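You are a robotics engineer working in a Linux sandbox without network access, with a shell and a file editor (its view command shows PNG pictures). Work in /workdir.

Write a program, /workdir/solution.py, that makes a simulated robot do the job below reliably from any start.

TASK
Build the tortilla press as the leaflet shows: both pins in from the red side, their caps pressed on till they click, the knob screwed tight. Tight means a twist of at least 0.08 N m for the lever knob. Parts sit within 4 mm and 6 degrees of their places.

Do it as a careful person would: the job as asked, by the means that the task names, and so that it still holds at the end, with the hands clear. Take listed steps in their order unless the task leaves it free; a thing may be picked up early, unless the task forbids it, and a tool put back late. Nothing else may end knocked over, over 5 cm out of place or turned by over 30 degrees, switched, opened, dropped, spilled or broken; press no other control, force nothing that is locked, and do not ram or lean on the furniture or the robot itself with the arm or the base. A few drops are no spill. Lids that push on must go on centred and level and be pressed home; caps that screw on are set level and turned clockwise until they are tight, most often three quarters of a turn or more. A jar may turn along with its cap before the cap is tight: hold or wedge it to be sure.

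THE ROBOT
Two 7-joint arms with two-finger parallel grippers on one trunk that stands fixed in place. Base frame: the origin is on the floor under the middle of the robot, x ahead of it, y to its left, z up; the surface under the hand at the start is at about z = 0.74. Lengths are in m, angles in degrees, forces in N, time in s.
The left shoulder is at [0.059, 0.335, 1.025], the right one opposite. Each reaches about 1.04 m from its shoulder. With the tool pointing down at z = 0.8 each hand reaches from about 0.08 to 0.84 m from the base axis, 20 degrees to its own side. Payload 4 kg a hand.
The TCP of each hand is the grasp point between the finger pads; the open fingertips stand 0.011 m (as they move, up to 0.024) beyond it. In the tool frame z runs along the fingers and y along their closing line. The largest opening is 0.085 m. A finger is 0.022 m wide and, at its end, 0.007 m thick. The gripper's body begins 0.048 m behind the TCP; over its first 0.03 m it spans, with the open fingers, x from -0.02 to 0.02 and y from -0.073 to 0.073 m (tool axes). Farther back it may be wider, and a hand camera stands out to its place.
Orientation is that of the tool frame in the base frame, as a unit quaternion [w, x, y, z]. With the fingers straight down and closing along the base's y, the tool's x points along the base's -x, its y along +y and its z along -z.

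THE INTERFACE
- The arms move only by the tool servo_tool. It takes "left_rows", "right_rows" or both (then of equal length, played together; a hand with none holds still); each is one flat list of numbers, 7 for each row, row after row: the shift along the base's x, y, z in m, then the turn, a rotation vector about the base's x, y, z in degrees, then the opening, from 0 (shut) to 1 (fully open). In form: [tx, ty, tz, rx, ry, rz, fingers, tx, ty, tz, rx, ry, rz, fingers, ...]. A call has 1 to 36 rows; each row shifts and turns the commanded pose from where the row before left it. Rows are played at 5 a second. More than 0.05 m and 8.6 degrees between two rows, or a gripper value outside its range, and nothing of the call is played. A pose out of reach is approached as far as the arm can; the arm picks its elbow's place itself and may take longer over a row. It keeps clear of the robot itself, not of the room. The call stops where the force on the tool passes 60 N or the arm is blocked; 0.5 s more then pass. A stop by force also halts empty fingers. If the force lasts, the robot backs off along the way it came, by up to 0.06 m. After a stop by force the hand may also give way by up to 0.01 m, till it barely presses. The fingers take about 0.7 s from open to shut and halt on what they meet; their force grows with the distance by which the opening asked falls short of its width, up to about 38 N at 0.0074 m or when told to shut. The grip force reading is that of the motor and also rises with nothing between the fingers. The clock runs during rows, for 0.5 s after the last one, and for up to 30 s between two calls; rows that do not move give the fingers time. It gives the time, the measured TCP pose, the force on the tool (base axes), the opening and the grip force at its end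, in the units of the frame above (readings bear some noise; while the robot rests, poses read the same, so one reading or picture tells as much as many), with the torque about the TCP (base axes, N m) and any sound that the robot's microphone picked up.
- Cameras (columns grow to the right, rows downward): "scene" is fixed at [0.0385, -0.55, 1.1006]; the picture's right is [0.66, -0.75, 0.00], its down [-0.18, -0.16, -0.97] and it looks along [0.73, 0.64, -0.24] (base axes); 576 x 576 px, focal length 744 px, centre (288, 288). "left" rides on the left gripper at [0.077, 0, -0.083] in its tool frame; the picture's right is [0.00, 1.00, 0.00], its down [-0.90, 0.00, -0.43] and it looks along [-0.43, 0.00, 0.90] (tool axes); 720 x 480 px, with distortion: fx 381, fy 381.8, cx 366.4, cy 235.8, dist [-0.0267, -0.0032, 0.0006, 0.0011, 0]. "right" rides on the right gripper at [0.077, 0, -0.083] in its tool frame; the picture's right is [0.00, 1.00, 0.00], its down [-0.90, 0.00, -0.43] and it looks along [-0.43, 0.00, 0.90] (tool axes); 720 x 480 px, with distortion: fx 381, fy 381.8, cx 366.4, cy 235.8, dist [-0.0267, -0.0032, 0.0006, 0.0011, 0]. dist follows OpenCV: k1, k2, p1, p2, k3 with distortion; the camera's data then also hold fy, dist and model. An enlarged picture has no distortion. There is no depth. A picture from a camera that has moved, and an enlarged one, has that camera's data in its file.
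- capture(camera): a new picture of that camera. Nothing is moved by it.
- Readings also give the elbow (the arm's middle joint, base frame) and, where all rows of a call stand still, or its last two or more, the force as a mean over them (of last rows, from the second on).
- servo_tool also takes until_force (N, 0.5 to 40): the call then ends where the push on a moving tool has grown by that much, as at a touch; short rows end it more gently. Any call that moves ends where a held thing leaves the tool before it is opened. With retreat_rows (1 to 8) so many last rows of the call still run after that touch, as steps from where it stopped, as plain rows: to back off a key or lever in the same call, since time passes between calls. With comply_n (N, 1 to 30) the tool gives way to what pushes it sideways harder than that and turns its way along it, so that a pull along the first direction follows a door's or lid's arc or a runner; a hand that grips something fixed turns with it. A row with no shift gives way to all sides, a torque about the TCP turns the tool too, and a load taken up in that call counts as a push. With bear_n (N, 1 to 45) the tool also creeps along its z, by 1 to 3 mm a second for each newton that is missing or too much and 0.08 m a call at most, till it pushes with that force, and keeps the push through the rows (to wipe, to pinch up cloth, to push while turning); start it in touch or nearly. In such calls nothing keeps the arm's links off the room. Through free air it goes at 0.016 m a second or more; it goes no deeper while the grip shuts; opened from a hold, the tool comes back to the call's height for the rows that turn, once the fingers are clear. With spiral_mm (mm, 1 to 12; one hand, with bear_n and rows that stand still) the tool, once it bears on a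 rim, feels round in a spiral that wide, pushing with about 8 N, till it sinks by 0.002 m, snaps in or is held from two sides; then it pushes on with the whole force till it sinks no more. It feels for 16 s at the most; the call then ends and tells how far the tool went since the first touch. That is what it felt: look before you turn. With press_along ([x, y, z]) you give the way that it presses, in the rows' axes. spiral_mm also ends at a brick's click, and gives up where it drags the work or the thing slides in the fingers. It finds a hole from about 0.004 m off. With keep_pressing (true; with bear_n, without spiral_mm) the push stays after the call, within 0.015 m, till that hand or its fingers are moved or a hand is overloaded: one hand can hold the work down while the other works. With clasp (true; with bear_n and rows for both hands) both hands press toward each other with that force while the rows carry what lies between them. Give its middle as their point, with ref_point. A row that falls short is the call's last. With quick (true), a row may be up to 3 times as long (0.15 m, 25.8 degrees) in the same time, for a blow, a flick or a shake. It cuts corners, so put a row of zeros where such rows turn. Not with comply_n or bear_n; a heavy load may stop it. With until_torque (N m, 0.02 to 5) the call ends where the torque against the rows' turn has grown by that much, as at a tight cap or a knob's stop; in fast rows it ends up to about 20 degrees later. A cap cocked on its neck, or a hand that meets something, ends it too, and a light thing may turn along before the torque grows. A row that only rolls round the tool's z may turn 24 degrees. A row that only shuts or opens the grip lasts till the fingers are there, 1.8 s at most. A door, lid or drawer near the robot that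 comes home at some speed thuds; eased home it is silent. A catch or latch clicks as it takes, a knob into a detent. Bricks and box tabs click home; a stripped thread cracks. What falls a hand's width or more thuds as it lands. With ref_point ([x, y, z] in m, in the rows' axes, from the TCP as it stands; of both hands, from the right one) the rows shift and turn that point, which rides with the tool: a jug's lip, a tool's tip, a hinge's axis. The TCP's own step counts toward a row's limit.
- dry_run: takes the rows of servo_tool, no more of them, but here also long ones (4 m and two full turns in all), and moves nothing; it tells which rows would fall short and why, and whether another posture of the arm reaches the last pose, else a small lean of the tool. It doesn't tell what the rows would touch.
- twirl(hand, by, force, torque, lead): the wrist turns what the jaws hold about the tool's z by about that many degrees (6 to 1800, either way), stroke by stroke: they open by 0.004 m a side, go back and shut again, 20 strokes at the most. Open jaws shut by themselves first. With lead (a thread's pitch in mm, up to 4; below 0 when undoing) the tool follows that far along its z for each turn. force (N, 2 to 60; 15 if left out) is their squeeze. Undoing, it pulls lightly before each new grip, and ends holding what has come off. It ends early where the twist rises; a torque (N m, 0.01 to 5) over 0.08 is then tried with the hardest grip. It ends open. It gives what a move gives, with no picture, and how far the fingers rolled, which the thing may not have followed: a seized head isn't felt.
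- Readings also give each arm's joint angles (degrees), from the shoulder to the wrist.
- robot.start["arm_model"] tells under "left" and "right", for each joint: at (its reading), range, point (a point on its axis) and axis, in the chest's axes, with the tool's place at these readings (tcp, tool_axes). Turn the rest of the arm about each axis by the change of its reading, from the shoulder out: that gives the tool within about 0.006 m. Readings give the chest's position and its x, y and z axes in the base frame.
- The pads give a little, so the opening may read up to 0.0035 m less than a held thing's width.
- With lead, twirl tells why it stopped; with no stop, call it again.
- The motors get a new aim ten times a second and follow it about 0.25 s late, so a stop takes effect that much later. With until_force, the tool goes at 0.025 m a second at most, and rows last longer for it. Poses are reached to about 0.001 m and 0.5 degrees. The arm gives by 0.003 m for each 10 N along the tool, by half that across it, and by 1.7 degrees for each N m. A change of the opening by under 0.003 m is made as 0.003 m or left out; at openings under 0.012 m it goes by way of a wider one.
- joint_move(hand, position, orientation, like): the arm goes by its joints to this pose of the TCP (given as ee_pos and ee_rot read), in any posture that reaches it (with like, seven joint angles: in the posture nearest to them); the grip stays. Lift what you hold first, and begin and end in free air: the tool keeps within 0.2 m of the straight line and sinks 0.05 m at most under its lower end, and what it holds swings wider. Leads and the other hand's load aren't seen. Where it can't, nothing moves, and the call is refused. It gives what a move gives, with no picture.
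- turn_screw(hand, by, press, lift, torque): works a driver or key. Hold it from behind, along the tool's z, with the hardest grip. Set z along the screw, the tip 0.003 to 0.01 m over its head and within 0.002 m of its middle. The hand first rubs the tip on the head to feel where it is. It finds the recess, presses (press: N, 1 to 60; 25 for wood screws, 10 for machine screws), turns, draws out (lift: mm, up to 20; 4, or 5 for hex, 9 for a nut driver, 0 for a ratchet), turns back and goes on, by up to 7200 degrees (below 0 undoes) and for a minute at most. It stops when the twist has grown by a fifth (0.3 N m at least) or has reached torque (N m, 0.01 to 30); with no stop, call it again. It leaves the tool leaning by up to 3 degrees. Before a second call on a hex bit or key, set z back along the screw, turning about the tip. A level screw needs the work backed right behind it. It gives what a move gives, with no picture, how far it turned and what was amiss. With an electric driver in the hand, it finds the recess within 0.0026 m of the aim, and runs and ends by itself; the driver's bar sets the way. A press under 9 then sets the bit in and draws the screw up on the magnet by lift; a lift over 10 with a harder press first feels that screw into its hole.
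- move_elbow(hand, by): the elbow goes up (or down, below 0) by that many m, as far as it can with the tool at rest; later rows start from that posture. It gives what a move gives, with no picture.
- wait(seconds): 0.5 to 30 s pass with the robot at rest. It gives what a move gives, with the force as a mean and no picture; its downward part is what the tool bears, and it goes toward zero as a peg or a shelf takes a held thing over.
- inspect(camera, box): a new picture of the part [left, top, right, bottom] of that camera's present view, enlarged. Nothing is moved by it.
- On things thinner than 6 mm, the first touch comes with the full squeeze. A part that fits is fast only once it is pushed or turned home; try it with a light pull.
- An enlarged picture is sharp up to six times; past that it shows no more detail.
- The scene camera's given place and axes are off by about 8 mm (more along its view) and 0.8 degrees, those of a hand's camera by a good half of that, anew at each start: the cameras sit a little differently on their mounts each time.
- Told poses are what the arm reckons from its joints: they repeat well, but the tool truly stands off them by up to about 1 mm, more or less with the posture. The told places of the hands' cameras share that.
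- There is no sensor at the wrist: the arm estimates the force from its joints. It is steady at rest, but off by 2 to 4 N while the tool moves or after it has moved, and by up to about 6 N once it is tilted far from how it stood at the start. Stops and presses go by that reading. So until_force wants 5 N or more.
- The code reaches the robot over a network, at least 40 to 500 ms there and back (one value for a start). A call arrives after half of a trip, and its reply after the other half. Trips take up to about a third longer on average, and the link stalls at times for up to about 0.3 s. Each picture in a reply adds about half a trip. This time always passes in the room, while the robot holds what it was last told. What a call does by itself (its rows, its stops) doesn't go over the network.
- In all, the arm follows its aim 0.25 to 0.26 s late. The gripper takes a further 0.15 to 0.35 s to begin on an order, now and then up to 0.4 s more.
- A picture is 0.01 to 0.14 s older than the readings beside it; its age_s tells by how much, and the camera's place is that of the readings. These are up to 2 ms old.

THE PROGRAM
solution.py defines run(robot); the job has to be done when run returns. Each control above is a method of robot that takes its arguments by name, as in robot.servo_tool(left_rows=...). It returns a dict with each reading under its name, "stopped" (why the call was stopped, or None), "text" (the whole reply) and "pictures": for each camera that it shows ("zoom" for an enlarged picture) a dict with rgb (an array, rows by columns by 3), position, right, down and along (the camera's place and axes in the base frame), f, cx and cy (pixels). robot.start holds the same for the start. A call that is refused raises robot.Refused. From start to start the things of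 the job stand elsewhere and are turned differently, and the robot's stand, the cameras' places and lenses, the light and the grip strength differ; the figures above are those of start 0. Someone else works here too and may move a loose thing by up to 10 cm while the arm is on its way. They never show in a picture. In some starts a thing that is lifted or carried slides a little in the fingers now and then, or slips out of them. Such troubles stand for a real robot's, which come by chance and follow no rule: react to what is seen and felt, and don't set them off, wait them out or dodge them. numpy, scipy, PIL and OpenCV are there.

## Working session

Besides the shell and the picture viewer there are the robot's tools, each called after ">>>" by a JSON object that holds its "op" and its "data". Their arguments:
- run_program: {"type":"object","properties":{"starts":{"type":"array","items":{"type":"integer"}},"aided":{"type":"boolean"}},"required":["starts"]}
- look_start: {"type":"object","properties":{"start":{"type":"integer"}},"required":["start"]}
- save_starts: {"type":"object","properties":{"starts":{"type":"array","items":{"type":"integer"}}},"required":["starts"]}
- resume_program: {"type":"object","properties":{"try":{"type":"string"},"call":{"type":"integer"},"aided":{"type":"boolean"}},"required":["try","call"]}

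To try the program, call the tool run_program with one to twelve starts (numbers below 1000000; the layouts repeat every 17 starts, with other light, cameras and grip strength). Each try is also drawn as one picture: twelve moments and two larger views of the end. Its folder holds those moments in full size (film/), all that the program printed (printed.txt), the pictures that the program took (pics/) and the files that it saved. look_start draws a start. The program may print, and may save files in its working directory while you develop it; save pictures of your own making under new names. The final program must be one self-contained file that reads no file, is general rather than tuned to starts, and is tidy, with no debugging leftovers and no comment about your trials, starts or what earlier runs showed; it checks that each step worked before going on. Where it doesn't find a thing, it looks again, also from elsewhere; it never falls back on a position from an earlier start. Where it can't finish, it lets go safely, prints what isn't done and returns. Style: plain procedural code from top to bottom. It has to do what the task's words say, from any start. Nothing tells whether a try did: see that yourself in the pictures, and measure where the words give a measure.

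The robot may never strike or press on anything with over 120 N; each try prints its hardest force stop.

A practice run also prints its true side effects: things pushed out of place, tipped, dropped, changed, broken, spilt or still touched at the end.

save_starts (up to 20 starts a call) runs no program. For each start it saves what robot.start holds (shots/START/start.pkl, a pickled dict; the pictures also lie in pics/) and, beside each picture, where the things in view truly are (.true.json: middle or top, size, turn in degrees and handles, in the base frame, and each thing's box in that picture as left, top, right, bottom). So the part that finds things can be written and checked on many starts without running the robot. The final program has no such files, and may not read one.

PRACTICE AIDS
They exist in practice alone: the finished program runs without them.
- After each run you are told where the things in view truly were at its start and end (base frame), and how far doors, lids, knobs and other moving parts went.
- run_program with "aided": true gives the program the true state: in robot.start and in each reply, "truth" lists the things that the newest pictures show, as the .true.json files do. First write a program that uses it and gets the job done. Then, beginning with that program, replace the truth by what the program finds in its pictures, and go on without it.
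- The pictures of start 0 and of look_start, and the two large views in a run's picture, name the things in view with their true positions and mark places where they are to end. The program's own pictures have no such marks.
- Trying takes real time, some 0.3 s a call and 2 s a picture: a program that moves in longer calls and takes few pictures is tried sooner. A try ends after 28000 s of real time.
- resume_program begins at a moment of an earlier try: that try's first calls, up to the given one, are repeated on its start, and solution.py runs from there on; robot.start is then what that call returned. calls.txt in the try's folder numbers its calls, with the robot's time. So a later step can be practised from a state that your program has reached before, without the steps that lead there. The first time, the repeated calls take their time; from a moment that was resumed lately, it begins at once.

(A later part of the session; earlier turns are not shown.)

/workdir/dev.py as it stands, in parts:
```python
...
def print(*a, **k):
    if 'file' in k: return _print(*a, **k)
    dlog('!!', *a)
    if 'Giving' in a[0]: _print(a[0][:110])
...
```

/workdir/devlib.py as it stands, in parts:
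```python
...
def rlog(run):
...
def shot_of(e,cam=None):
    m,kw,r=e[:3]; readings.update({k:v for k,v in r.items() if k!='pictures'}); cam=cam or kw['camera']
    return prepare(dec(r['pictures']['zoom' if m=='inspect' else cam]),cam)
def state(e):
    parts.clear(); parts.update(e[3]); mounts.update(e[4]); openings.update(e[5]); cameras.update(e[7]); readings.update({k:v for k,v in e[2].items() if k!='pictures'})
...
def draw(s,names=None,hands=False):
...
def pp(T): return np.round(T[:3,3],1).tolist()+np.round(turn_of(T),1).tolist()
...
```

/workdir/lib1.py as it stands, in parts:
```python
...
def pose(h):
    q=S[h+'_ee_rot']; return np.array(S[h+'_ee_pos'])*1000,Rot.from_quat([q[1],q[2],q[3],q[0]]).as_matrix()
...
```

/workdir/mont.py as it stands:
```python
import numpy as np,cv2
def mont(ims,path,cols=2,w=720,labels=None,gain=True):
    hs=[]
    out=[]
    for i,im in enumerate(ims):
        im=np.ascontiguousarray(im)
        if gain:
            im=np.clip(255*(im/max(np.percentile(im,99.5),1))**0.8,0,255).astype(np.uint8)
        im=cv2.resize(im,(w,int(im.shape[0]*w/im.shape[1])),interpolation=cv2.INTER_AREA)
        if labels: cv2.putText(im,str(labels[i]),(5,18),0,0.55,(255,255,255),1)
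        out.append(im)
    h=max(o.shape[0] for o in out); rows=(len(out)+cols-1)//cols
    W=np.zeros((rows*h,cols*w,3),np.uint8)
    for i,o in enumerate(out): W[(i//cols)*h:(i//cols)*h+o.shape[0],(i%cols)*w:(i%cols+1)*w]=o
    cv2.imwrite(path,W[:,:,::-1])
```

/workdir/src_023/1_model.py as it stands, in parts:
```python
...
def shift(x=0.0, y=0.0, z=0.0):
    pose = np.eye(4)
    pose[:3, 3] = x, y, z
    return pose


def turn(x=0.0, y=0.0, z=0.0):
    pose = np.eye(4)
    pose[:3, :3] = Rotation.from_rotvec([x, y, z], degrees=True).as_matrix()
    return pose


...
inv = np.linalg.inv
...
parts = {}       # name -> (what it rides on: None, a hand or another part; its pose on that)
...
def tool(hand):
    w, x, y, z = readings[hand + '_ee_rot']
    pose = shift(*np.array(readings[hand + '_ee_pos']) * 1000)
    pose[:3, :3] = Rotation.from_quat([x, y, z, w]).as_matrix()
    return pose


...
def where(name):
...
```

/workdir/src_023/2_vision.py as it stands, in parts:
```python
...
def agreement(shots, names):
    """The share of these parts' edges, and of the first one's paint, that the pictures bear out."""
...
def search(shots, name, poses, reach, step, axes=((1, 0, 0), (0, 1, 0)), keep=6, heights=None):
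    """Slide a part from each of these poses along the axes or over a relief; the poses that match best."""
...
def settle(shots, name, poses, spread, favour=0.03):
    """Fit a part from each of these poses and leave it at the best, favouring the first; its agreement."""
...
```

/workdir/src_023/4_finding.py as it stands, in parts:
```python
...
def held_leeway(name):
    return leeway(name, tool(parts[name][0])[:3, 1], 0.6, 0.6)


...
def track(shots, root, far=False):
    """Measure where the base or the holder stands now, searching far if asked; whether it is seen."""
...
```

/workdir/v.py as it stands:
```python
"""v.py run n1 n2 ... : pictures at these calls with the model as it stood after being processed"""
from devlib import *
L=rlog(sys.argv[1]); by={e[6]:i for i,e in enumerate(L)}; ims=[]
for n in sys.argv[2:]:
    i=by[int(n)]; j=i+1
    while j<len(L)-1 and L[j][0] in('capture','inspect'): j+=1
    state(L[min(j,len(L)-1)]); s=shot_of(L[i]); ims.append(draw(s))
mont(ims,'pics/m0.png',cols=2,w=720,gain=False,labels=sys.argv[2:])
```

```bash
cd /workdir && sed -n 1125,1200p runs/023_start25/dev.txt | cut -c1-200; ls runs/023_start25 runs/023_start25/film; python v.py 023_start25 682 686 690 697
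```

```text
  [706] inspect right
  [707] 1558s r [727.3, -203.4, 999.7] F[0.0, -0.6, 2.4] w85.1
  [708] 1562s r [420.4, -500.4, 1000.0] F[0.4, 0.4, 1.0] w85.1 q[-50, 1, -11, 123, -32, 36, 63]
  [709] 1563s r [419.1, -499.5, 1000.1] F[0.1, 0.5, 1.2] w85.1
  [710] 1564s l [420.5, 499.8, 1000.5] F[-0.4, 0.6, 0.1] w85.1
  [711] 1569s l [669.1, 90.9, 1000.6] F[-0.6, -2.8, 0.1] w85.1 q[-35, 52, -63, 107, 38, -8, 16]
  [712] 1570s l [669.1, 89.9, 924.1] F[-1.3, -2.5, 0.5] w85.1
  [713] inspect left
    settle cap 2 0.01 at [782.4, -45.9, 826.8, 62.2, 151.3, 8.4]
    hunt cap 2 18 0 7 cpu 160
    settle cap 2 0.02 at [800.4, -35.7, 802.9, -141.2, -12.6, 101.8]
    hunt cap 2 18 20 8 cpu 163
    settle cap 2 0.02 at [802.2, -39.7, 796.1, -142.7, -8.3, 103.3]
    settle cap 2 0.01 at [801.6, -38.7, 792.0, -121.5, -12.6, 120.5]
    confirm cap 2 False at [801.6, -38.7, 792.0, -121.5, -12.6, 120.5] zaxis [-1.    0.   -0.01]
    hunt cap 2 60 12 6 cpu 165
    hunt cap 2 60 25 6 cpu 166
    hunt cap 2 180 0 3 cpu 173
    hunt cap 2 180 12 4 cpu 180
    hunt cap 2 180 25 4 cpu 186
  [714] 1600s l [669.0, 89.6, 957.1] F[-0.4, -3.1, 0.6] w85.1
  [715] 1606s l [596.5, 47.6, 957.6] F[0.3, 1.8, -0.3] w85.1 q[44, 30, 12, 92, 19, 35, -48]
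  [716] 1607s l [595.7, 48.3, 955.8] F[0.1, 1.0, 0.4] w85.1
  [717] capture left
  [718] 1608s l [595.7, 48.3, 955.9] F[0.1, 1.1, 0.4] w85.1
  [719] 1616s l [624.4, 206.6, 955.6] F[-0.7, -4.7, 1.8] w85.1 q[-52, 67, -74, 95, 7, 34, 74]
  [720] 1617s l [623.9, 205.7, 888.9] F[-0.7, -1.9, 1.6] w85.1
  [721] capture left
  [722] 1619s l [623.9, 204.9, 1000.5] F[-1.7, -1.8, 0.1] w85.1
  [723] 1624s l [419.7, 500.2, 1000.2] F[0.8, -0.3, -0.5] w85.1 q[-53, 1, -13, 123, -32, 36, 62]
  [724] 1625s l [419.9, 499.9, 1000.0] F[0.8, -0.4, -0.2] w85.1
  [725] 1626s r [419.8, -499.7, 999.9] F[-1.8, -0.9, 0.8] w85.1
  [726] 1631s r [567.8, -88.0, 999.3] F[-1.3, -0.4, 2.1] w85.1 q[-29, 34, -46, 126, 47, -29, -4]
  [727] 1633s r [567.1, -88.5, 868.3] F[-2.3, -0.6, 2.3] w85.1
  [728] capture right
    settle base 0.01 at [726.1, 40.6, 774.0, -0.0, 0.0, 8.1]
    settle base 0.01 at [728.3, 46.4, 774.0, -0.0, 0.0, 9.9]
    settle base 0.04 at [683.5, 82.9, 773.9, 0.0, 0.0, 12.1]
    settle base 0.76 at [671.6, 198.7, 773.9, -0.1, -0.0, -13.8]
    settle holder 0.75 at [683.0, -202.3, 748.0, 0.0, 0.0, 0.4]
    settle holder 0.76 at [683.0, -202.3, 747.9, 0.0, 0.0, 0.4]
    settle cap 2 0.08 at [679.1, 95.7, 833.2, 10.1, 90.5, -10.0]
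    hunt cap 2 60 0 7 cpu 203
    settle cap 2 0.9 at [692.0, 92.9, 792.4, -152.7, -90.4, 3.3]
  [729] 1652s r [567.0, -89.1, 1000.7] F[-1.3, -0.3, 2.3] w85.1
  [730] 1657s r [419.6, -499.5, 1000.1] F[-0.6, 0.8, 3.5] w85.1 q[-52, 1, -12, 123, -32, 36, 63]
  [731] 1658s r [420.7, -499.9, 999.9] F[-0.7, 0.9, 3.2] w85.1
  [732] 1662s l [605.7, 93.6, 972.1] F[-0.1, -0.1, 1.2] w85.1 q[31, 26, 0, 94, 26, 36, -49]
  [733] inspect left
  [734] 1664s l [605.7, 93.8, 972.2] F[-0.1, -0.1, 1.2] w85.1
  [735] 1671s l [634.0, 251.4, 972.7] F[-2.4, -5.4, -0.8] w85.1 q[-55, 67, -75, 89, 6, 42, 77]
  [736] 1673s l [633.7, 251.5, 903.4] F[-1.0, -2.5, 2.0] w85.1
  [737] inspect left
  [738] 1674s l [633.1, 251.8, 1000.2] F[-0.5, -1.2, -0.2] w85.1
  [739] 1678s l [420.1, 499.9, 1000.4] F[-0.2, -1.6, -1.3] w85.1 q[-53, 1, -13, 123, -32, 36, 62]
  [740] 1680s l [419.4, 500.2, 999.4] F[0.0, -0.9, -0.5] w85.1
  [741] 1681s r [420.7, -500.3, 999.9] F[-1.4, 1.6, 1.7] w85.1
  [742] 1685s r [577.1, -42.0, 1000.4] F[-0.9, -1.6, 2.2] w85.1 q[-19, 34, -42, 123, 37, -29, 1]
  [743] 1687s r [577.4, -43.7, 883.3] F[-0.7, 1.0, 3.3] w85.1
  [744] inspect right
    settle cap 2 0.84 at [692.1, 93.3, 792.3, -154.6, -91.5, 1.1]
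    hunt cap 2 18 0 7 cpu 205
    settle cap 2 0.85 at [692.1, 93.3, 792.3, -154.8, -91.6, 1.0]
    settle cap 2 0.84 at [692.1, 93.3, 792.4, -154.9, -91.7, 0.1]
    confirm cap 2 True at [692.1, 93.3, 792.4, -154.9, -91.7, 0.1] zaxis [-0. -0. -1.]
    is_done cap 2 False
!! Giving up, as no grip is found for the cap 2. Not done: cap 2, knob.
  [745] 1692s l [419.1, 499.8, 1029.3] F[-0.3, 1.6, -3.0] w85.1
  [746] 1694s r [577.6, -44.9, 912.6] F[1.2, 1.0, 2.1] w85.1
  [747] 1696s l [419.8, 500.0, 999.8] F[-0.4, 1.2, 1.4] w85.1
  [748] 1697s r [577.1, -45.1, 1000.0] F[-1.3, -0.7, 3.6] w85.1
  [749] 1702s r [420.0, -499.8, 1000.0] F[0.6, 0.1, 1.4] w85.1 q[-50, 1, -11, 123, -32, 36, 63]
  [750] 1703s r [420.0, -499.7, 999.7] F[0.4, 0.3, 1.5] w85.1
== end 750 cpu 207
runs/023_start25:
calls.txt
dev.txt
film
film.png
log.pkl
pics
printed.txt
solution.py

runs/023_start25/film:
00_0s.png
01_68s.png
02_119s.png
03_193s.png
04_271s.png
05_427s.png
06_589s.png
07_851s.png
08_1001s.png
09_1236s.png
10_1449s.png
11_1703s.png
```

View /workdir/pics/m0.png

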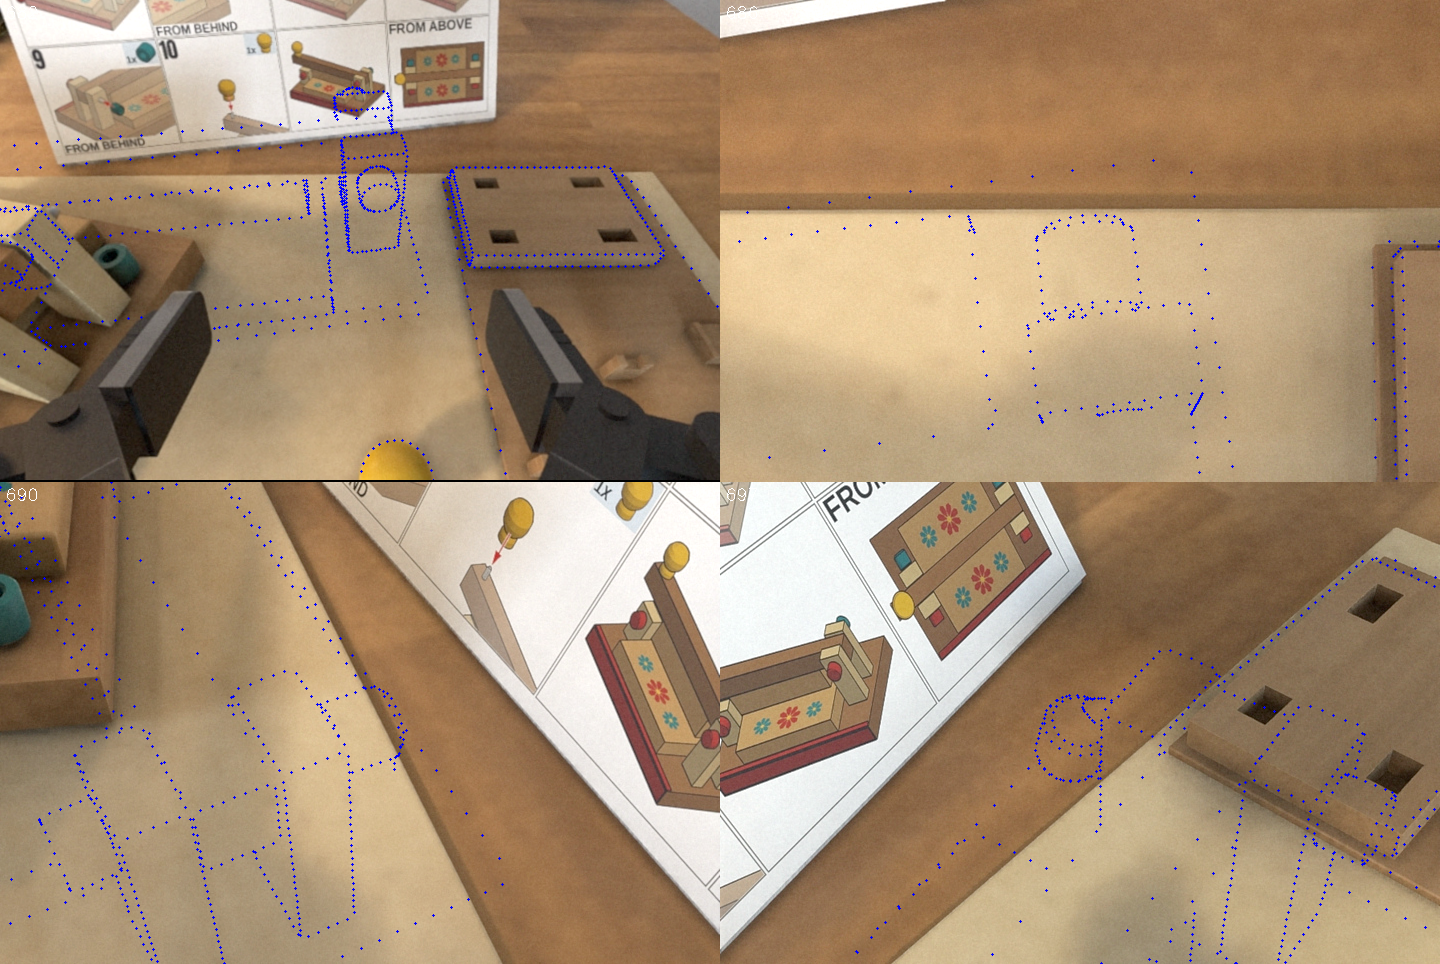

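```bash
cd /workdir && grep -n "== mount cap 2" runs/023_start25/dev.txt runs/023_start23/dev.txt; awk '/== mount cap 2/{f=1} f' runs/023_start25/dev.txt | head -75 | cut -c1-190
```

```text
runs/023_start25/dev.txt:587:== mount cap 2 after call 341
runs/023_start23/dev.txt:609:== mount cap 2 after call 357
== mount cap 2 after call 341
    plan cap 2 right 20 pick [654.8, -263.7, 787.5] z [ 0.34  0.   -0.94] to PLACE z [ 0.34  0.   -0.94]
  [342] 655s r [654.6, -263.4, 836.7] F[-0.3, -1.3, 0.9] w31.5 q[10, 40, 3, 94, 1, 26, -8]
  [343] inspect right
    settle holder 0.93 at [683.3, -202.6, 748.0, 0.0, -0.0, 0.2]
    settle cap 2 0.92 at [643.1, -264.0, 767.5, -0.0, 90.3, 0.0]
  [344] 656s r [653.7, -263.6, 826.5] F[-0.6, -0.5, 1.5] w31.5
  [345] 659s r [653.5, -264.1, 787.1] F[-0.2, 0.1, 2.3] w31.5
    feel left 1.1
  [346] capture right
    settle holder 0.89 at [683.1, -203.2, 748.0, 0.0, -0.0, 0.2]
    settle cap 2 0.87 at [643.3, -264.1, 767.8, -0.2, 90.2, 0.2]
  [347] 661s r [653.9, -264.2, 787.8] F[-0.2, 0.1, 2.4] w19.9
  [348] 662s r [653.8, -263.9, 811.8] F[-0.2, -0.2, 2.5] w19.9
  [349] 668s r [782.3, -50.6, 853.8] F[-0.7, -2.0, 0.6] w19.9 q[27, 62, 8, 42, 1, 58, -24]
  [350] 669s l [636.0, 81.4, 974.4] F[-0.1, -3.8, 1.0] w85.1
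  [351] 675s l [734.4, 131.4, 974.0] F[0.4, -3.0, 0.4] w85.1 q[-33, 83, -80, 61, 5, 53, 85]
  [352] 676s l [735.0, 131.6, 904.1] F[-1.4, -2.5, 2.1] w85.1
  [353] capture left
    settle base 0.8 at [711.4, 47.3, 774.1, -0.0, 0.0, 0.0]
    settle base 0.8 at [711.3, 47.3, 774.1, -0.0, 0.0, 0.1]
  [354] inspect right
  [355] inspect left
    settle base 0.8 at [711.5, 47.4, 774.2, 0.0, 0.0, 0.4]
    settle base 0.95 at [711.5, 47.5, 774.2, -0.0, 0.0, 0.4]
    settle cap 2 0.87 inhand [-0.6, -0.3, 0.3, 0.0, -0.6, 0.0]
    joint cap 2 inhand [-0.5, -0.3, 0.2, -0.1, -0.4, -0.0] base [711.9, 47.2, 775.0, -0.0, 0.0, 0.6]
!! Starting afresh, as the cap 2 has slid too far in the fingers.
  [356] 681s l [734.3, 131.5, 934.2] F[-0.3, -4.6, 0.9] w85.1
  [357] 687s r [594.5, 68.0, 807.5] F[1.3, 0.5, 1.7] w19.9 q[49, 52, 12, 74, 5, 40, -46]
  [358] capture right
    settle cap 2 0.82 inhand [1.0, -0.3, -0.5, -0.2, -0.4, -0.0]
  [359] 689s r [594.5, 68.1, 795.5] F[0.4, -0.4, 1.1] w19.9
  [360] 690s r [594.6, 68.0, 778.9] F[-0.5, 0.0, 1.4] w19.9
    feel left 0.7
  [361] 692s r [594.6, 68.0, 778.9] F[-0.4, -0.1, 1.3] w31.8
  [362] 694s r [594.7, 68.4, 824.4] F[0.0, 0.5, 0.4] w31.8
  [363] 699s r [420.2, -499.8, 1000.5] F[-1.5, -0.6, 1.0] w31.8 q[2, 0, 42, 125, -33, 36, 64]
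  [364] 700s l [734.8, 131.7, 967.2] F[0.3, -3.7, 1.8] w85.1
  [365] 709s l [506.0, 67.8, 966.9] F[0.7, 0.3, 1.7] w85.1 q[61, 20, 25, 108, 19, 31, -53]
  [366] 710s l [506.9, 68.2, 957.2] F[-1.3, 0.2, 2.2] w85.1
  [367] capture left
  [368] 712s l [506.9, 68.1, 957.3] F[-1.3, 0.2, 2.1] w85.1
  [369] 720s l [535.0, 226.2, 957.3] F[0.3, -4.1, 0.9] w85.1 q[-63, 63, -75, 110, 1, 29, 81]
  [370] 721s l [534.2, 226.9, 888.5] F[0.1, -4.0, 3.3] w85.1
  [371] capture left
  [372] 723s l [534.1, 227.8, 1000.1] F[-0.4, -2.6, 0.6] w85.1
  [373] 728s l [419.6, 499.9, 999.8] F[1.0, -0.5, -1.1] w85.1 q[-53, 1, -14, 123, -33, 36, 63]
  [374] 729s l [419.7, 500.1, 999.8] F[1.1, -0.6, -1.0] w85.1
  [375] 731s r [420.2, -499.8, 1000.5] F[-1.3, -1.0, 0.4] w84.7
  [376] 736s r [477.8, -67.7, 1000.9] F[-1.1, -0.8, 3.8] w84.7 q[-30, 29, -53, 140, 26, -37, 13]
  [377] 738s r [478.1, -68.1, 867.7] F[-0.4, -1.1, 0.2] w84.7
  [378] capture right
    settle base 0.82 at [712.2, 48.5, 773.9, 0.0, 0.0, 0.2]
    settle base 0.82 at [712.2, 48.5, 773.9, -0.0, 0.0, 0.2]
    settle holder 0.78 at [683.1, -201.4, 747.9, 0.0, 0.0, 0.4]
    settle holder 0.79 at [683.1, -201.4, 747.9, 0.0, 0.0, 0.4]
    settle cap 2 0.59 at [582.4, 65.2, 756.8, -4.1, 94.3, 3.8]
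  [379] 743s r [478.2, -68.2, 1000.7] F[-2.8, -0.1, 2.9] w84.7
  [380] 749s r [419.5, -500.0, 1000.4] F[-2.2, 1.3, 2.6] w84.7 q[-53, 1, -13, 123, -32, 36, 63]
  [381] 750s r [419.7, -499.7, 1000.1] F[-2.2, 1.4, 2.5] w84.7
  [382] 755s l [505.5, 66.1, 945.1] F[0.7, 0.6, 0.1] w85.1 q[20, 24, -29, 108, 54, 41, -84]
  [383] inspect left
  [384] 757s l [505.6, 66.2, 945.4] F[0.7, 0.5, 0.2] w85.1
  [385] 766s l [534.3, 224.7, 944.9] F[1.0, -2.9, -0.3] w85.1 q[-63, 64, -74, 111, 1, 27, 82]
  [386] 768s l [532.6, 224.2, 877.0] F[-0.1, -3.2, 2.6] w85.1
  [387] inspect left
  [388] 770s l [532.1, 224.4, 1000.2] F[-0.1, -4.0, 0.2] w85.1
  [389] 775s l [419.5, 500.0, 999.8] F[1.0, -1.1, 0.6] w85.1 q[-52, 1, -12, 123, -33, 36, 63]
  [390] 776s l [420.4, 500.0, 1000.8] F[0.5, -0.6, 1.1] w85.1
  [391] 777s r [420.3, -500.3, 999.5] F[-1.0, -0.4, 1.6] w84.7
  [392] 782s r [476.8, -69.8, 999.3] F[-1.3, -1.2, 3.0] w84.7 q[-31, 30, -54, 141, 25, -37, 15]
  [393] 784s r [476.3, -69.3, 856.7] F[-2.3, -0.8, 1.7] w84.7
  [394] inspect right
    settle cap 2 0.85 at [583.5, 65.0, 756.8, -0.3, 90.5, -0.1]
```

```bash
cd /workdir && awk '/== mount cap 2/{f=1} f' runs/023_start23/dev.txt | grep -v "inspect\|capture" | head -150 | cut -c1-170
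```

```text
== mount cap 2 after call 357
    plan cap 2 right 20 pick [651.2, -244.2, 787.6] z [ 0.33  0.01 -0.94] to PLACE z [ 0.34 -0.   -0.94]
  [358] 661s r [651.7, -243.6, 837.9] F[-2.5, 1.1, -2.4] w31.7 q[12, 40, 3, 94, 3, 28, -11]
    settle holder 0.92 at [679.0, -182.7, 748.0, 0.0, -0.0, 0.9]
    settle cap 2 0.92 at [640.1, -244.2, 767.4, -0.7, 90.6, 0.7]
  [360] 662s r [651.3, -244.5, 826.6] F[-2.2, 1.7, -1.2] w31.7
  [361] 665s r [651.5, -244.3, 787.4] F[-1.1, 1.2, -0.9] w31.7
    feel left 0.8
    settle holder 0.92 at [679.4, -183.0, 747.8, -0.0, -0.0, 1.0]
    settle cap 2 0.86 at [639.9, -244.2, 767.4, -0.7, 90.4, 0.6]
  [363] 667s r [650.9, -243.5, 787.8] F[-2.6, 2.1, -1.9] w20.0
  [364] 668s r [651.0, -243.9, 812.3] F[-2.1, 0.8, -3.0] w20.0
  [365] 674s r [779.5, -28.6, 854.2] F[-2.2, 1.0, 0.0] w20.0 q[28, 63, 7, 39, 2, 59, -27]
  [366] 675s l [587.0, 101.4, 973.3] F[-2.7, 1.1, -0.8] w85.1
  REFUSED joint_move it found no way there; nothing moved
  [367] 678s l [732.4, 152.6, 973.4] F[-2.8, 1.0, -0.7] w85.1
  [368] 680s l [732.2, 152.6, 902.0] F[-3.4, 1.8, -0.3] w85.1
    settle base 0.88 at [709.1, 70.4, 773.9, 0.0, 0.0, -0.1]
    settle base 0.87 at [708.9, 70.4, 773.9, 0.0, 0.0, -0.1]
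    settle base 0.94 at [708.7, 70.3, 774.0, 0.0, 0.0, 0.0]
    settle cap 2 0.89 inhand [-1.8, 0.1, 0.7, -0.1, -0.7, -0.0]
    joint cap 2 inhand [-1.3, 0.1, 0.6, -0.2, -0.9, -0.0] base [710.2, 69.9, 774.5, -0.0, -0.0, -0.0]
  [372] 684s r [775.6, -28.3, 853.4] F[-1.3, 0.2, -2.6] w20.0
    settle base 0.92 at [708.7, 70.3, 774.0, 0.0, 0.0, 0.1]
    settle cap 2 0.75 inhand [3.4, -0.1, -0.1, -0.2, -14.3, -0.0]
    joint cap 2 inhand [2.1, -0.1, 0.5, -0.2, -14.4, -0.0] base [709.1, 69.7, 773.7, 0.0, 0.0, 0.0]
  [375] 687s r [777.3, -29.0, 853.0] F[-0.8, 0.3, -2.6] w20.0 right hand out of reach, approached as far as the arm can: row 2 (row 2: joint 4 at its end (1 is at the sho
    settle base 0.93 at [708.6, 70.3, 774.0, 0.0, 0.0, 0.1]
    settle cap 2 0.68 inhand [2.0, 0.2, 0.4, -0.2, -12.7, -0.0]
    joint cap 2 inhand [2.4, 0.3, 0.0, -0.2, -10.1, -0.1] base [708.8, 69.9, 774.1, -0.0, 0.0, 0.0]
  [378] 689s r [771.4, -28.4, 855.3] F[0.5, 0.5, -3.5] w20.0
  [379] 691s l [732.1, 153.2, 972.5] F[-4.0, 0.4, -1.0] w0.0
  [380] 702s l [624.9, -28.3, 972.3] F[0.0, 3.1, 2.4] w0.0 q[42, 42, -15, 104, -68, -59, 40]
  [381] 704s l [625.7, -28.0, 834.8] F[-1.1, 2.6, 1.6] w0.0
  [382] 705s l [638.3, -27.8, 834.5] F[-2.9, 1.8, 2.1] w0.0
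    feel left 0.4
  [383] 706s l [638.1, -28.0, 834.8] F[-2.9, 2.2, 2.3] w0.0 r [769.9, -28.1, 855.0] F[-0.4, 0.7, -1.9] w20.0
  [384] 707s l [638.1, -28.0, 834.7] F[-2.6, 1.9, 2.4] w0.0 r [768.1, -28.2, 855.6] F[0.4, 0.9, -2.1] w20.0
  [385] 708s l [637.6, -28.0, 834.1] F[-5.4, 1.6, 2.9] w0.0 r [767.1, -29.2, 854.9] F[3.3, 1.2, -1.6] w20.0
  [386] 709s l [637.1, -28.2, 833.6] F[-6.2, 2.0, 2.6] w0.0 r [766.5, -28.2, 855.7] F[4.0, 0.5, -1.9] w20.0
  [387] 710s l [636.6, -28.7, 833.8] F[-8.6, 2.3, 1.4] w0.0 r [765.9, -29.2, 855.9] F[7.1, 0.9, -1.7] w20.0
  [388] 711s l [636.2, -28.2, 833.7] F[-11.4, 2.4, 1.9] w0.0 r [765.3, -29.6, 855.1] F[8.9, 0.3, -2.5] w20.0
  [389] 712s l [636.2, -29.1, 833.5] F[-15.1, 2.6, 2.3] w0.0 r [765.2, -29.7, 856.2] F[13.0, 0.6, -2.3] w20.0
  [390] 713s l [636.6, -28.6, 833.7] F[-18.5, 1.7, 2.7] w0.0 r [765.5, -28.6, 856.0] F[15.2, 1.2, -2.4] w20.0
  [391] 714s l [635.8, -28.1, 834.7] F[-20.7, 1.7, 2.2] w0.0 r [764.5, -29.3, 855.7] F[19.0, 2.2, -2.5] w20.0
  [392] 715s l [638.2, -30.3, 834.8] F[-22.1, 1.3, 2.4] w0.0 r [763.7, -27.8, 858.0] F[18.6, 1.3, 0.1] w19.2
  [393] 716s l [637.8, -27.1, 834.6] F[-23.3, 0.0, 3.1] w0.0 r [763.1, -29.0, 857.8] F[21.6, 1.6, 2.0] w19.2
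  [394] 717s l [637.5, -27.3, 834.3] F[-23.8, 1.0, 3.6] w0.0 r [762.7, -29.1, 857.9] F[23.1, 1.6, 4.6] w19.2
  [395] 718s l [637.8, -29.2, 835.5] F[-25.0, 1.4, 3.7] w0.0 r [761.8, -28.3, 857.6] F[24.0, 1.2, 5.6] w19.2
  [396] 719s l [643.2, -24.0, 836.1] F[-16.4, 2.7, 2.6] w0.0 r [752.7, -26.5, 850.6] F[10.1, -2.6, 5.9] w19.2
  [397] 720s l [640.6, -26.4, 833.6] F[-13.3, 4.3, 4.2] w0.0 r [749.6, -28.4, 851.3] F[12.2, 1.1, 2.5] w19.2
  [398] 721s l [638.9, -27.2, 833.5] F[-11.7, 5.2, 2.0] w0.0 r [747.5, -29.4, 852.9] F[13.1, 0.3, -0.4] w19.2
  [399] 722s l [638.2, -28.0, 833.6] F[-12.1, 5.3, 2.1] w0.0 r [746.7, -30.1, 853.1] F[16.5, 0.8, -2.4] w19.2
  [400] 724s l [637.0, -28.1, 833.8] F[-13.7, 4.7, 0.7] w0.0 r [745.5, -30.2, 853.3] F[17.8, -1.6, -3.7] w19.2
  [401] 726s l [637.3, -28.6, 833.6] F[-1.7, 3.5, 2.4] w0.0 r [746.7, -30.0, 853.0] F[0.6, -0.3, -1.3] w19.2
  [402] 727s l [612.1, -28.7, 834.1] F[-0.9, 2.2, 1.8] w0.0
  [403] 729s r [773.6, -29.9, 854.7] F[-2.2, 0.7, -0.8] w19.2 right hand out of reach, approached as far as the arm can: row 5 (row 5: joint 4 at its end (1 is at the sho
  [404] 731s r [772.0, -30.8, 876.9] F[-2.7, 1.5, -1.5] w19.2 right hand out of reach, approached as far as the arm can: row 2 (row 2: joint 4 at its end (1 is at the sho
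  [405] 732s l [612.5, -28.6, 981.5] F[-1.1, 2.7, 1.0] w0.0 left hand out of reach, approached as far as the arm can: row 4 (row 4: the arm would meet the other arm; shor
  [406] 738s l [419.9, 500.0, 999.9] F[0.8, 0.6, 1.3] w0.0 q[-40, 1, 0, 124, -33, 36, 64]
  [407] 740s l [419.9, 499.8, 999.7] F[0.2, 0.6, 1.1] w0.0
  [408] 742s r [769.5, -31.6, 899.6] F[-0.9, 1.5, -2.3] w19.2 right hand out of reach, approached as far as the arm can: row 1 (row 1: joint 4 at its end (1 is at the sho
  REFUSED joint_move it found no way there; nothing moved
  [409] 744s r [769.2, -31.3, 903.8] F[-1.2, 0.6, -1.6] w19.2 right hand out of reach, approached as far as the arm can: row 1 (row 1: joint 4 at its end (1 is at the sho
  [410] 746s r [774.2, -31.3, 878.5] F[-1.3, 1.6, 0.4] w19.2 right hand out of reach, approached as far as the arm can: row 2 (row 2: joint 4 at its end (1 is at the shou
!! Starting afresh, as the right hand cannot reach its place.
  [411] 747s l [419.5, 499.6, 1029.8] F[-1.4, 0.0, -0.4] w0.0
  [412] 753s r [595.3, 89.4, 809.3] F[-1.9, 0.6, -1.6] w19.2 q[64, 68, 63, 60, -54, 70, -14]
    settle cap 2 0.77 inhand [7.9, 0.1, 7.4, -0.2, -32.2, -0.1]
  [414] 755s r [596.5, 88.0, 796.7] F[-0.3, 0.8, -0.7] w19.2
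  [415] 757s r [597.3, 89.4, 788.4] F[-0.6, -0.8, 0.4] w19.2 right hand out of reach, approached as far as the arm can: row 3 (row 3: joint 4 at its end (1 is at the shou
    feel left 9.0
  [416] 758s r [597.1, 89.3, 787.2] F[-0.9, -0.6, 0.3] w31.7
  [417] 760s r [594.6, 87.7, 831.9] F[-2.7, -0.8, 0.0] w31.7
  [418] 761s r [594.4, 87.6, 831.9] F[-2.8, -0.8, -0.2] w31.7 right hand out of reach, approached as far as the arm can: row 1 (row 1: joint 4 at its end (1 is at the sho
  [419] 772s r [420.4, -500.4, 1000.0] F[-2.3, 2.9, -4.6] w31.7 q[-41, 1, -1, 123, -33, 37, 64]
  [420] 773s r [419.9, -499.4, 1000.4] F[-2.7, 2.3, -3.2] w31.7
  [421] 778s l [502.5, 89.4, 955.3] F[-0.8, 1.1, 1.8] w85.1 q[15, 22, -32, 110, 54, 40, -83]
  [423] 780s l [503.2, 90.3, 955.5] F[-0.9, 0.6, 1.8] w85.1
  [424] 789s l [530.2, 247.5, 955.3] F[-3.1, -0.4, -0.4] w85.1 q[-66, 63, -75, 110, -1, 32, 84]
  [425] 790s l [530.8, 247.7, 886.6] F[-3.0, 1.1, 1.4] w85.1
  [427] 792s l [530.4, 248.3, 1000.7] F[-3.1, 0.3, -2.6] w85.1
  [428] 796s l [419.9, 500.1, 1000.3] F[1.0, -1.2, 0.3] w85.1 q[-52, 1, -12, 123, -32, 36, 63]
  [429] 797s l [420.2, 500.0, 1000.0] F[1.2, -1.2, 0.4] w85.1
  [430] 799s r [419.7, -499.5, 1000.3] F[-3.8, 1.8, -1.8] w85.1
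  [431] 804s r [473.7, -46.6, 1000.9] F[-5.4, 3.5, -2.1] w85.1 q[-24, 29, -53, 140, 19, -38, 16]
  [432] 806s r [473.8, -46.7, 866.3] F[-5.9, 1.9, -2.1] w85.1
    settle base 0.05 at [707.7, 70.1, 774.1, -0.0, -0.0, -0.4]
    settle base 0.17 at [699.7, 64.8, 774.0, 0.0, -0.0, 0.8]
    settle base 0.75 at [700.2, 24.9, 773.7, -0.0, 0.0, 6.3]
    settle holder 0.7 at [679.9, -182.5, 748.0, -0.0, -0.0, 1.7]
    settle holder 0.81 at [680.4, -185.6, 747.9, -0.0, 0.0, 1.9]
    settle cap 2 0.41 at [578.1, 89.5, 765.1, -0.3, 88.9, 0.6]
    hunt cap 2 60 0 8 cpu 81
    settle cap 2 0.66 at [596.4, 88.5, 758.4, -127.9, -7.4, 112.6]
  [434] 817s r [474.5, -46.2, 1000.0] F[-6.5, 2.6, -3.4] w85.1
  [435] 822s r [419.5, -499.8, 999.9] F[-1.8, 1.3, -2.9] w85.1 q[-52, 1, -12, 123, -33, 36, 64]
  [436] 824s r [420.5, -500.6, 999.7] F[-2.2, 1.8, -1.8] w85.1
  [437] 828s l [501.2, 88.9, 943.8] F[-1.1, 0.1, 1.8] w85.1 q[18, 22, -29, 112, 55, 38, -84]
  [439] 830s l [501.3, 88.8, 943.3] F[-1.4, -0.4, 2.0] w85.1
  [440] 839s l [529.5, 247.1, 943.3] F[-3.7, -0.6, -2.0] w85.1 q[-66, 64, -74, 110, 0, 30, 85]
  [441] 841s l [529.3, 247.3, 876.3] F[-2.2, 0.9, 0.5] w85.1
  [443] 842s l [529.1, 247.6, 1001.0] F[-3.2, -0.3, -1.2] w85.1
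  [444] 847s l [419.7, 500.2, 999.5] F[0.1, -0.2, 1.2] w85.1 q[-52, 1, -12, 123, -33, 36, 64]
  [445] 848s l [420.1, 499.7, 1000.2] F[-0.7, 0.2, 1.3] w85.1
  [446] 849s r [420.4, -500.4, 1000.1] F[-2.3, 1.5, -3.3] w85.1
  [447] 854s r [472.6, -46.5, 1000.2] F[-6.1, 0.5, -4.1] w85.1 q[-23, 29, -52, 141, 19, -39, 16]
  [448] 856s r [473.3, -48.2, 856.9] F[-6.3, 2.1, -1.7] w85.1
    settle cap 2 0.85 at [579.3, 89.2, 756.5, 8.1, 90.1, 8.0]
    hunt cap 2 18 0 7 cpu 84
    settle cap 2 0.86 at [579.3, 89.2, 756.5, 0.0, 90.5, -0.0]
    settle cap 2 0.87 at [579.3, 89.2, 756.5, -0.0, 90.0, 0.0]
    confirm cap 2 True at [579.3, 89.2, 756.5, -0.0, 90.0, 0.0] zaxis [ 1.  0. -0.]
    is_done cap 2 False
    plan cap 2 right 20 pick [590.0, 89.2, 777.1] z [ 0.34  0.   -0.94] to PLACE z [ 0.34  0.04 -0.94]
  [450] 861s r [472.7, -48.7, 876.9] F[-5.9, 2.3, -2.6] w32.3
  [451] 867s r [589.8, 89.6, 876.7] F[-2.2, 1.1, -2.0] w32.3 q[49, 48, 9, 68, 9, 50, -48]
  [452] 869s r [590.0, 88.5, 827.5] F[-2.1, 1.7, -0.5] w32.3
    settle cap 2 0.8 at [578.6, 89.4, 756.5, -0.3, 90.0, 0.3]
  [454] 870s r [588.8, 89.0, 815.6] F[-3.0, 1.6, -2.5] w32.3
  [455] 873s r [588.8, 88.9, 776.8] F[-1.2, 0.5, 0.3] w32.3
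    feel left 0.8
    settle cap 2 0.62 at [578.2, 89.1, 756.4, 0.1, 90.0, -0.1]
  [457] 876s r [589.8, 89.4, 826.6] F[-2.1, 0.9, -2.4] w32.3
    settle cap 2 0.82 at [578.6, 89.1, 756.5, -0.3, 90.0, 0.3]
  [459] 877s r [589.3, 89.1, 814.9] F[-2.3, 0.4, -1.7] w32.3
  [460] 880s r [589.5, 89.1, 777.2] F[-3.0, 2.4, -0.2] w32.3
    feel left 0.2
    settle cap 2 0.58 at [578.7, 89.5, 756.4, 0.3, 90.0, -0.3]
!! Starting afresh, as the cap 2 cannot be gripped that way.
  [462] 881s l [420.3, 499.8, 1030.4] F[-1.1, -0.7, -1.5] w85.1
  [463] 883s r [589.2, 88.9, 807.3] F[-1.4, 0.6, -1.8] w32.3
  [464] 889s r [420.5, -500.3, 999.9] F[-1.6, 1.6, -0.7] w32.3 q[1, 0, 41, 124, -33, 36, 64]
  [465] 893s l [501.0, 88.0, 955.6] F[-0.1, 0.3, 1.5] w85.1 q[10, 24, -40, 110, 57, 43, -85]
  [467] 895s l [501.0, 88.3, 955.9] F[-0.3, 0.5, 1.5] w85.1
  [468] 904s l [529.5, 246.7, 955.9] F[-2.2, -1.0, -2.2] w85.1 q[-66, 63, -75, 110, 0, 31, 83]
  [469] 906s l [529.3, 247.5, 886.5] F[-3.3, 0.6, 1.2] w85.1
  [471] 908s l [529.4, 248.3, 1000.0] F[-3.1, 0.7, -1.7] w85.1
  [472] 915s l [419.7, 500.1, 1000.1] F[-1.1, -0.1, 0.1] w85.1 q[-58, 2, -18, 123, -32, 36, 63]
  [473] 916s l [420.1, 499.7, 999.7] F[-1.8, -0.1, 0.9] w85.1
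  [474] 917s r [420.5, -500.3, 999.9] F[-3.3, 2.4, -2.4] w84.8
  [475] 924s r [472.8, -46.5, 1000.0] F[-4.4, 2.5, -2.4] w84.8 q[-23, 28, -51, 140, 20, -39, 15]
  [476] 925s r [473.4, -48.2, 867.3] F[-5.7, 1.2, -1.9] w84.8
    settle base 0.76 at [700.4, 24.7, 773.7, -0.0, 0.0, 6.3]
    settle base 0.87 at [700.4, 24.7, 773.7, -0.0, 0.0, 6.4]
    settle holder 0.82 at [680.6, -185.8, 747.9, -0.0, -0.0, 2.2]
    settle holder 0.82 at [680.6, -185.8, 747.9, -0.0, -0.0, 2.2]
    settle cap 2 0.61 at [578.7, 88.6, 756.8, -1.1, 91.4, 1.1]
  [478] 930s r [473.5, -48.9, 1000.4] F[-6.2, 4.2, -3.2] w84.8
  [479] 935s r [420.7, -499.9, 1000.4] F[-1.8, 1.6, -2.9] w84.8 q[-56, 1, -17, 123, -32, 36, 63]
```

```bash
cd /workdir && python v.py 023_start23 370 371 373 374 376 377
```

```text
(no output)
```

View /workdir/pics/m0.png

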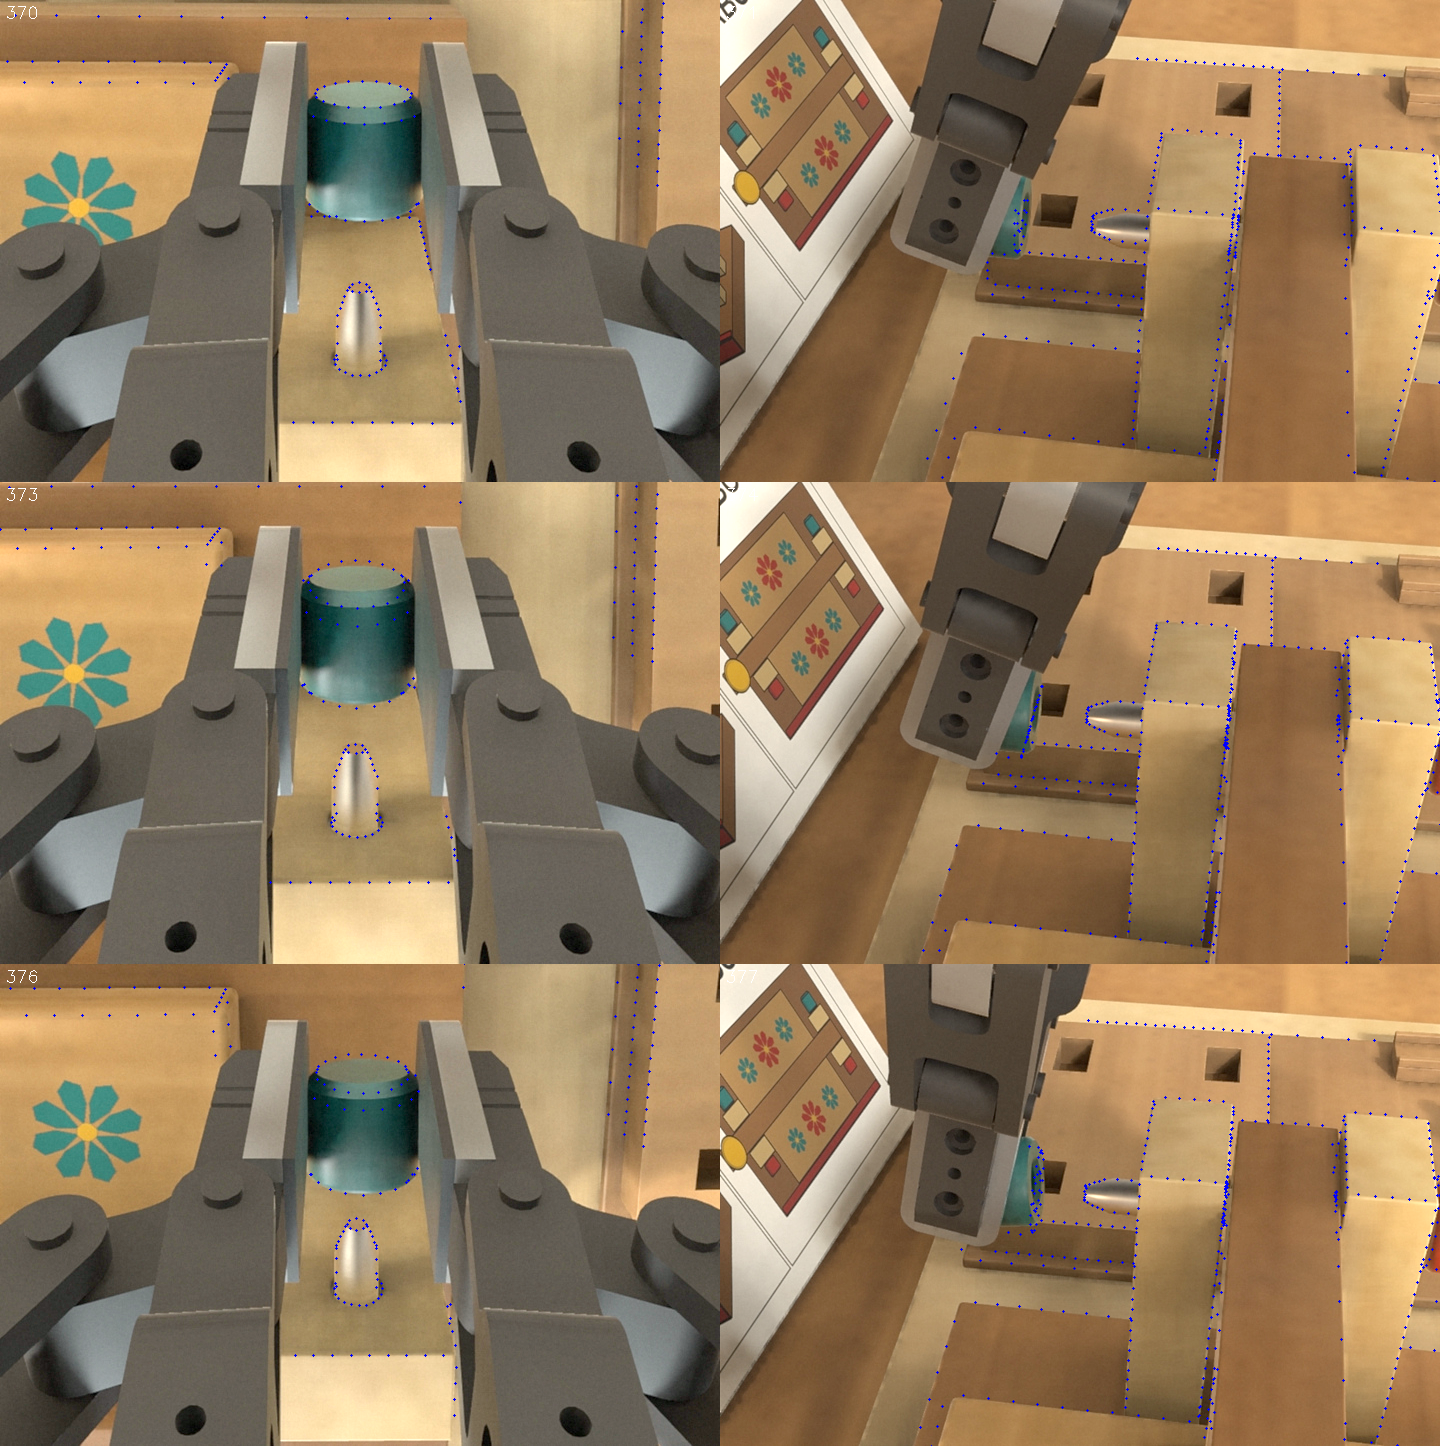

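```bash
cd /workdir && cat > t_c.py <<'EOF'
from devlib import *
L=rlog('023_start23'); by={e[6]:i for i,e in enumerate(L)}
state(L[by[373]]); shots=[shot_of(L[by[n]]) for n in (373,374)]
name='cap 2'; seat0=parts[name][1].copy()
print(track(shots[1:],'base'))
hand='right'; pose=tool(hand); pads=pose@shift(z=12)
poses=[pads@turn(y=a)@inv(pads)@where(name) for a in range(-24,25,4)]
cands=[where(name)]+search(shots,name,poses,18,1.5,axes=pose[:3,[0,2]].T,keep=3)
P0=dict(parts)
for c in cands:
    parts.update(P0)
    print('start',pp(inv(seat0)@inv(pose)@c),end=' ')
    s=settle(shots,name,[c],held_leeway(name)); print(round(s,2),pp(inv(seat0)@parts[name][1]),[round(agreement([x],[name]),2) for x in shots],pp(shots[1]['jitter']))
parts.update(P0)
for x in shots: x['jitter']=np.eye(4)
print([round(agreement([x],[name]),2) for x in shots])
ims=[draw(x) for x in shots]
settle(shots,name,cands[:1],held_leeway(name)); ims+=[draw(x) for x in shots]
mont(ims,'pics/m0.png',cols=2,w=720,gain=False)
EOF
python t_c.py
```

```text
True
start [0.0, 0.0, 0.0, 0.0, 0.0, 0.0] 0.7 [0.9, -0.2, -0.3, 0.1, -0.1, 0.0] [0.74, 0.65] [0.1, 0.2, 0.0, -0.0, 0.0, 0.0]
start [0.0, 0.0, 0.0, 0.0, 0.0, 0.0] 0.7 [0.9, -0.2, -0.3, 0.1, -0.1, 0.0] [0.74, 0.65] [0.1, 0.2, 0.0, -0.0, 0.0, 0.0]
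start [-3.9, -0.0, 1.7, 0.0, -16.0, -0.0] 0.55 [-2.2, 0.0, 3.1, -0.0, -17.0, -0.1] [0.52, 0.0] [-0.0, -0.1, -0.0, 0.0, 0.0, -0.0]
start [6.5, 0.0, -1.0, 0.0, -16.0, -0.0] 0.67 [5.0, -0.2, -0.9, -0.1, -13.0, -0.1] [0.79, 0.44] [0.4, -0.1, -0.0, 0.0, 0.1, 0.0]
[0.75, 0.66]
```

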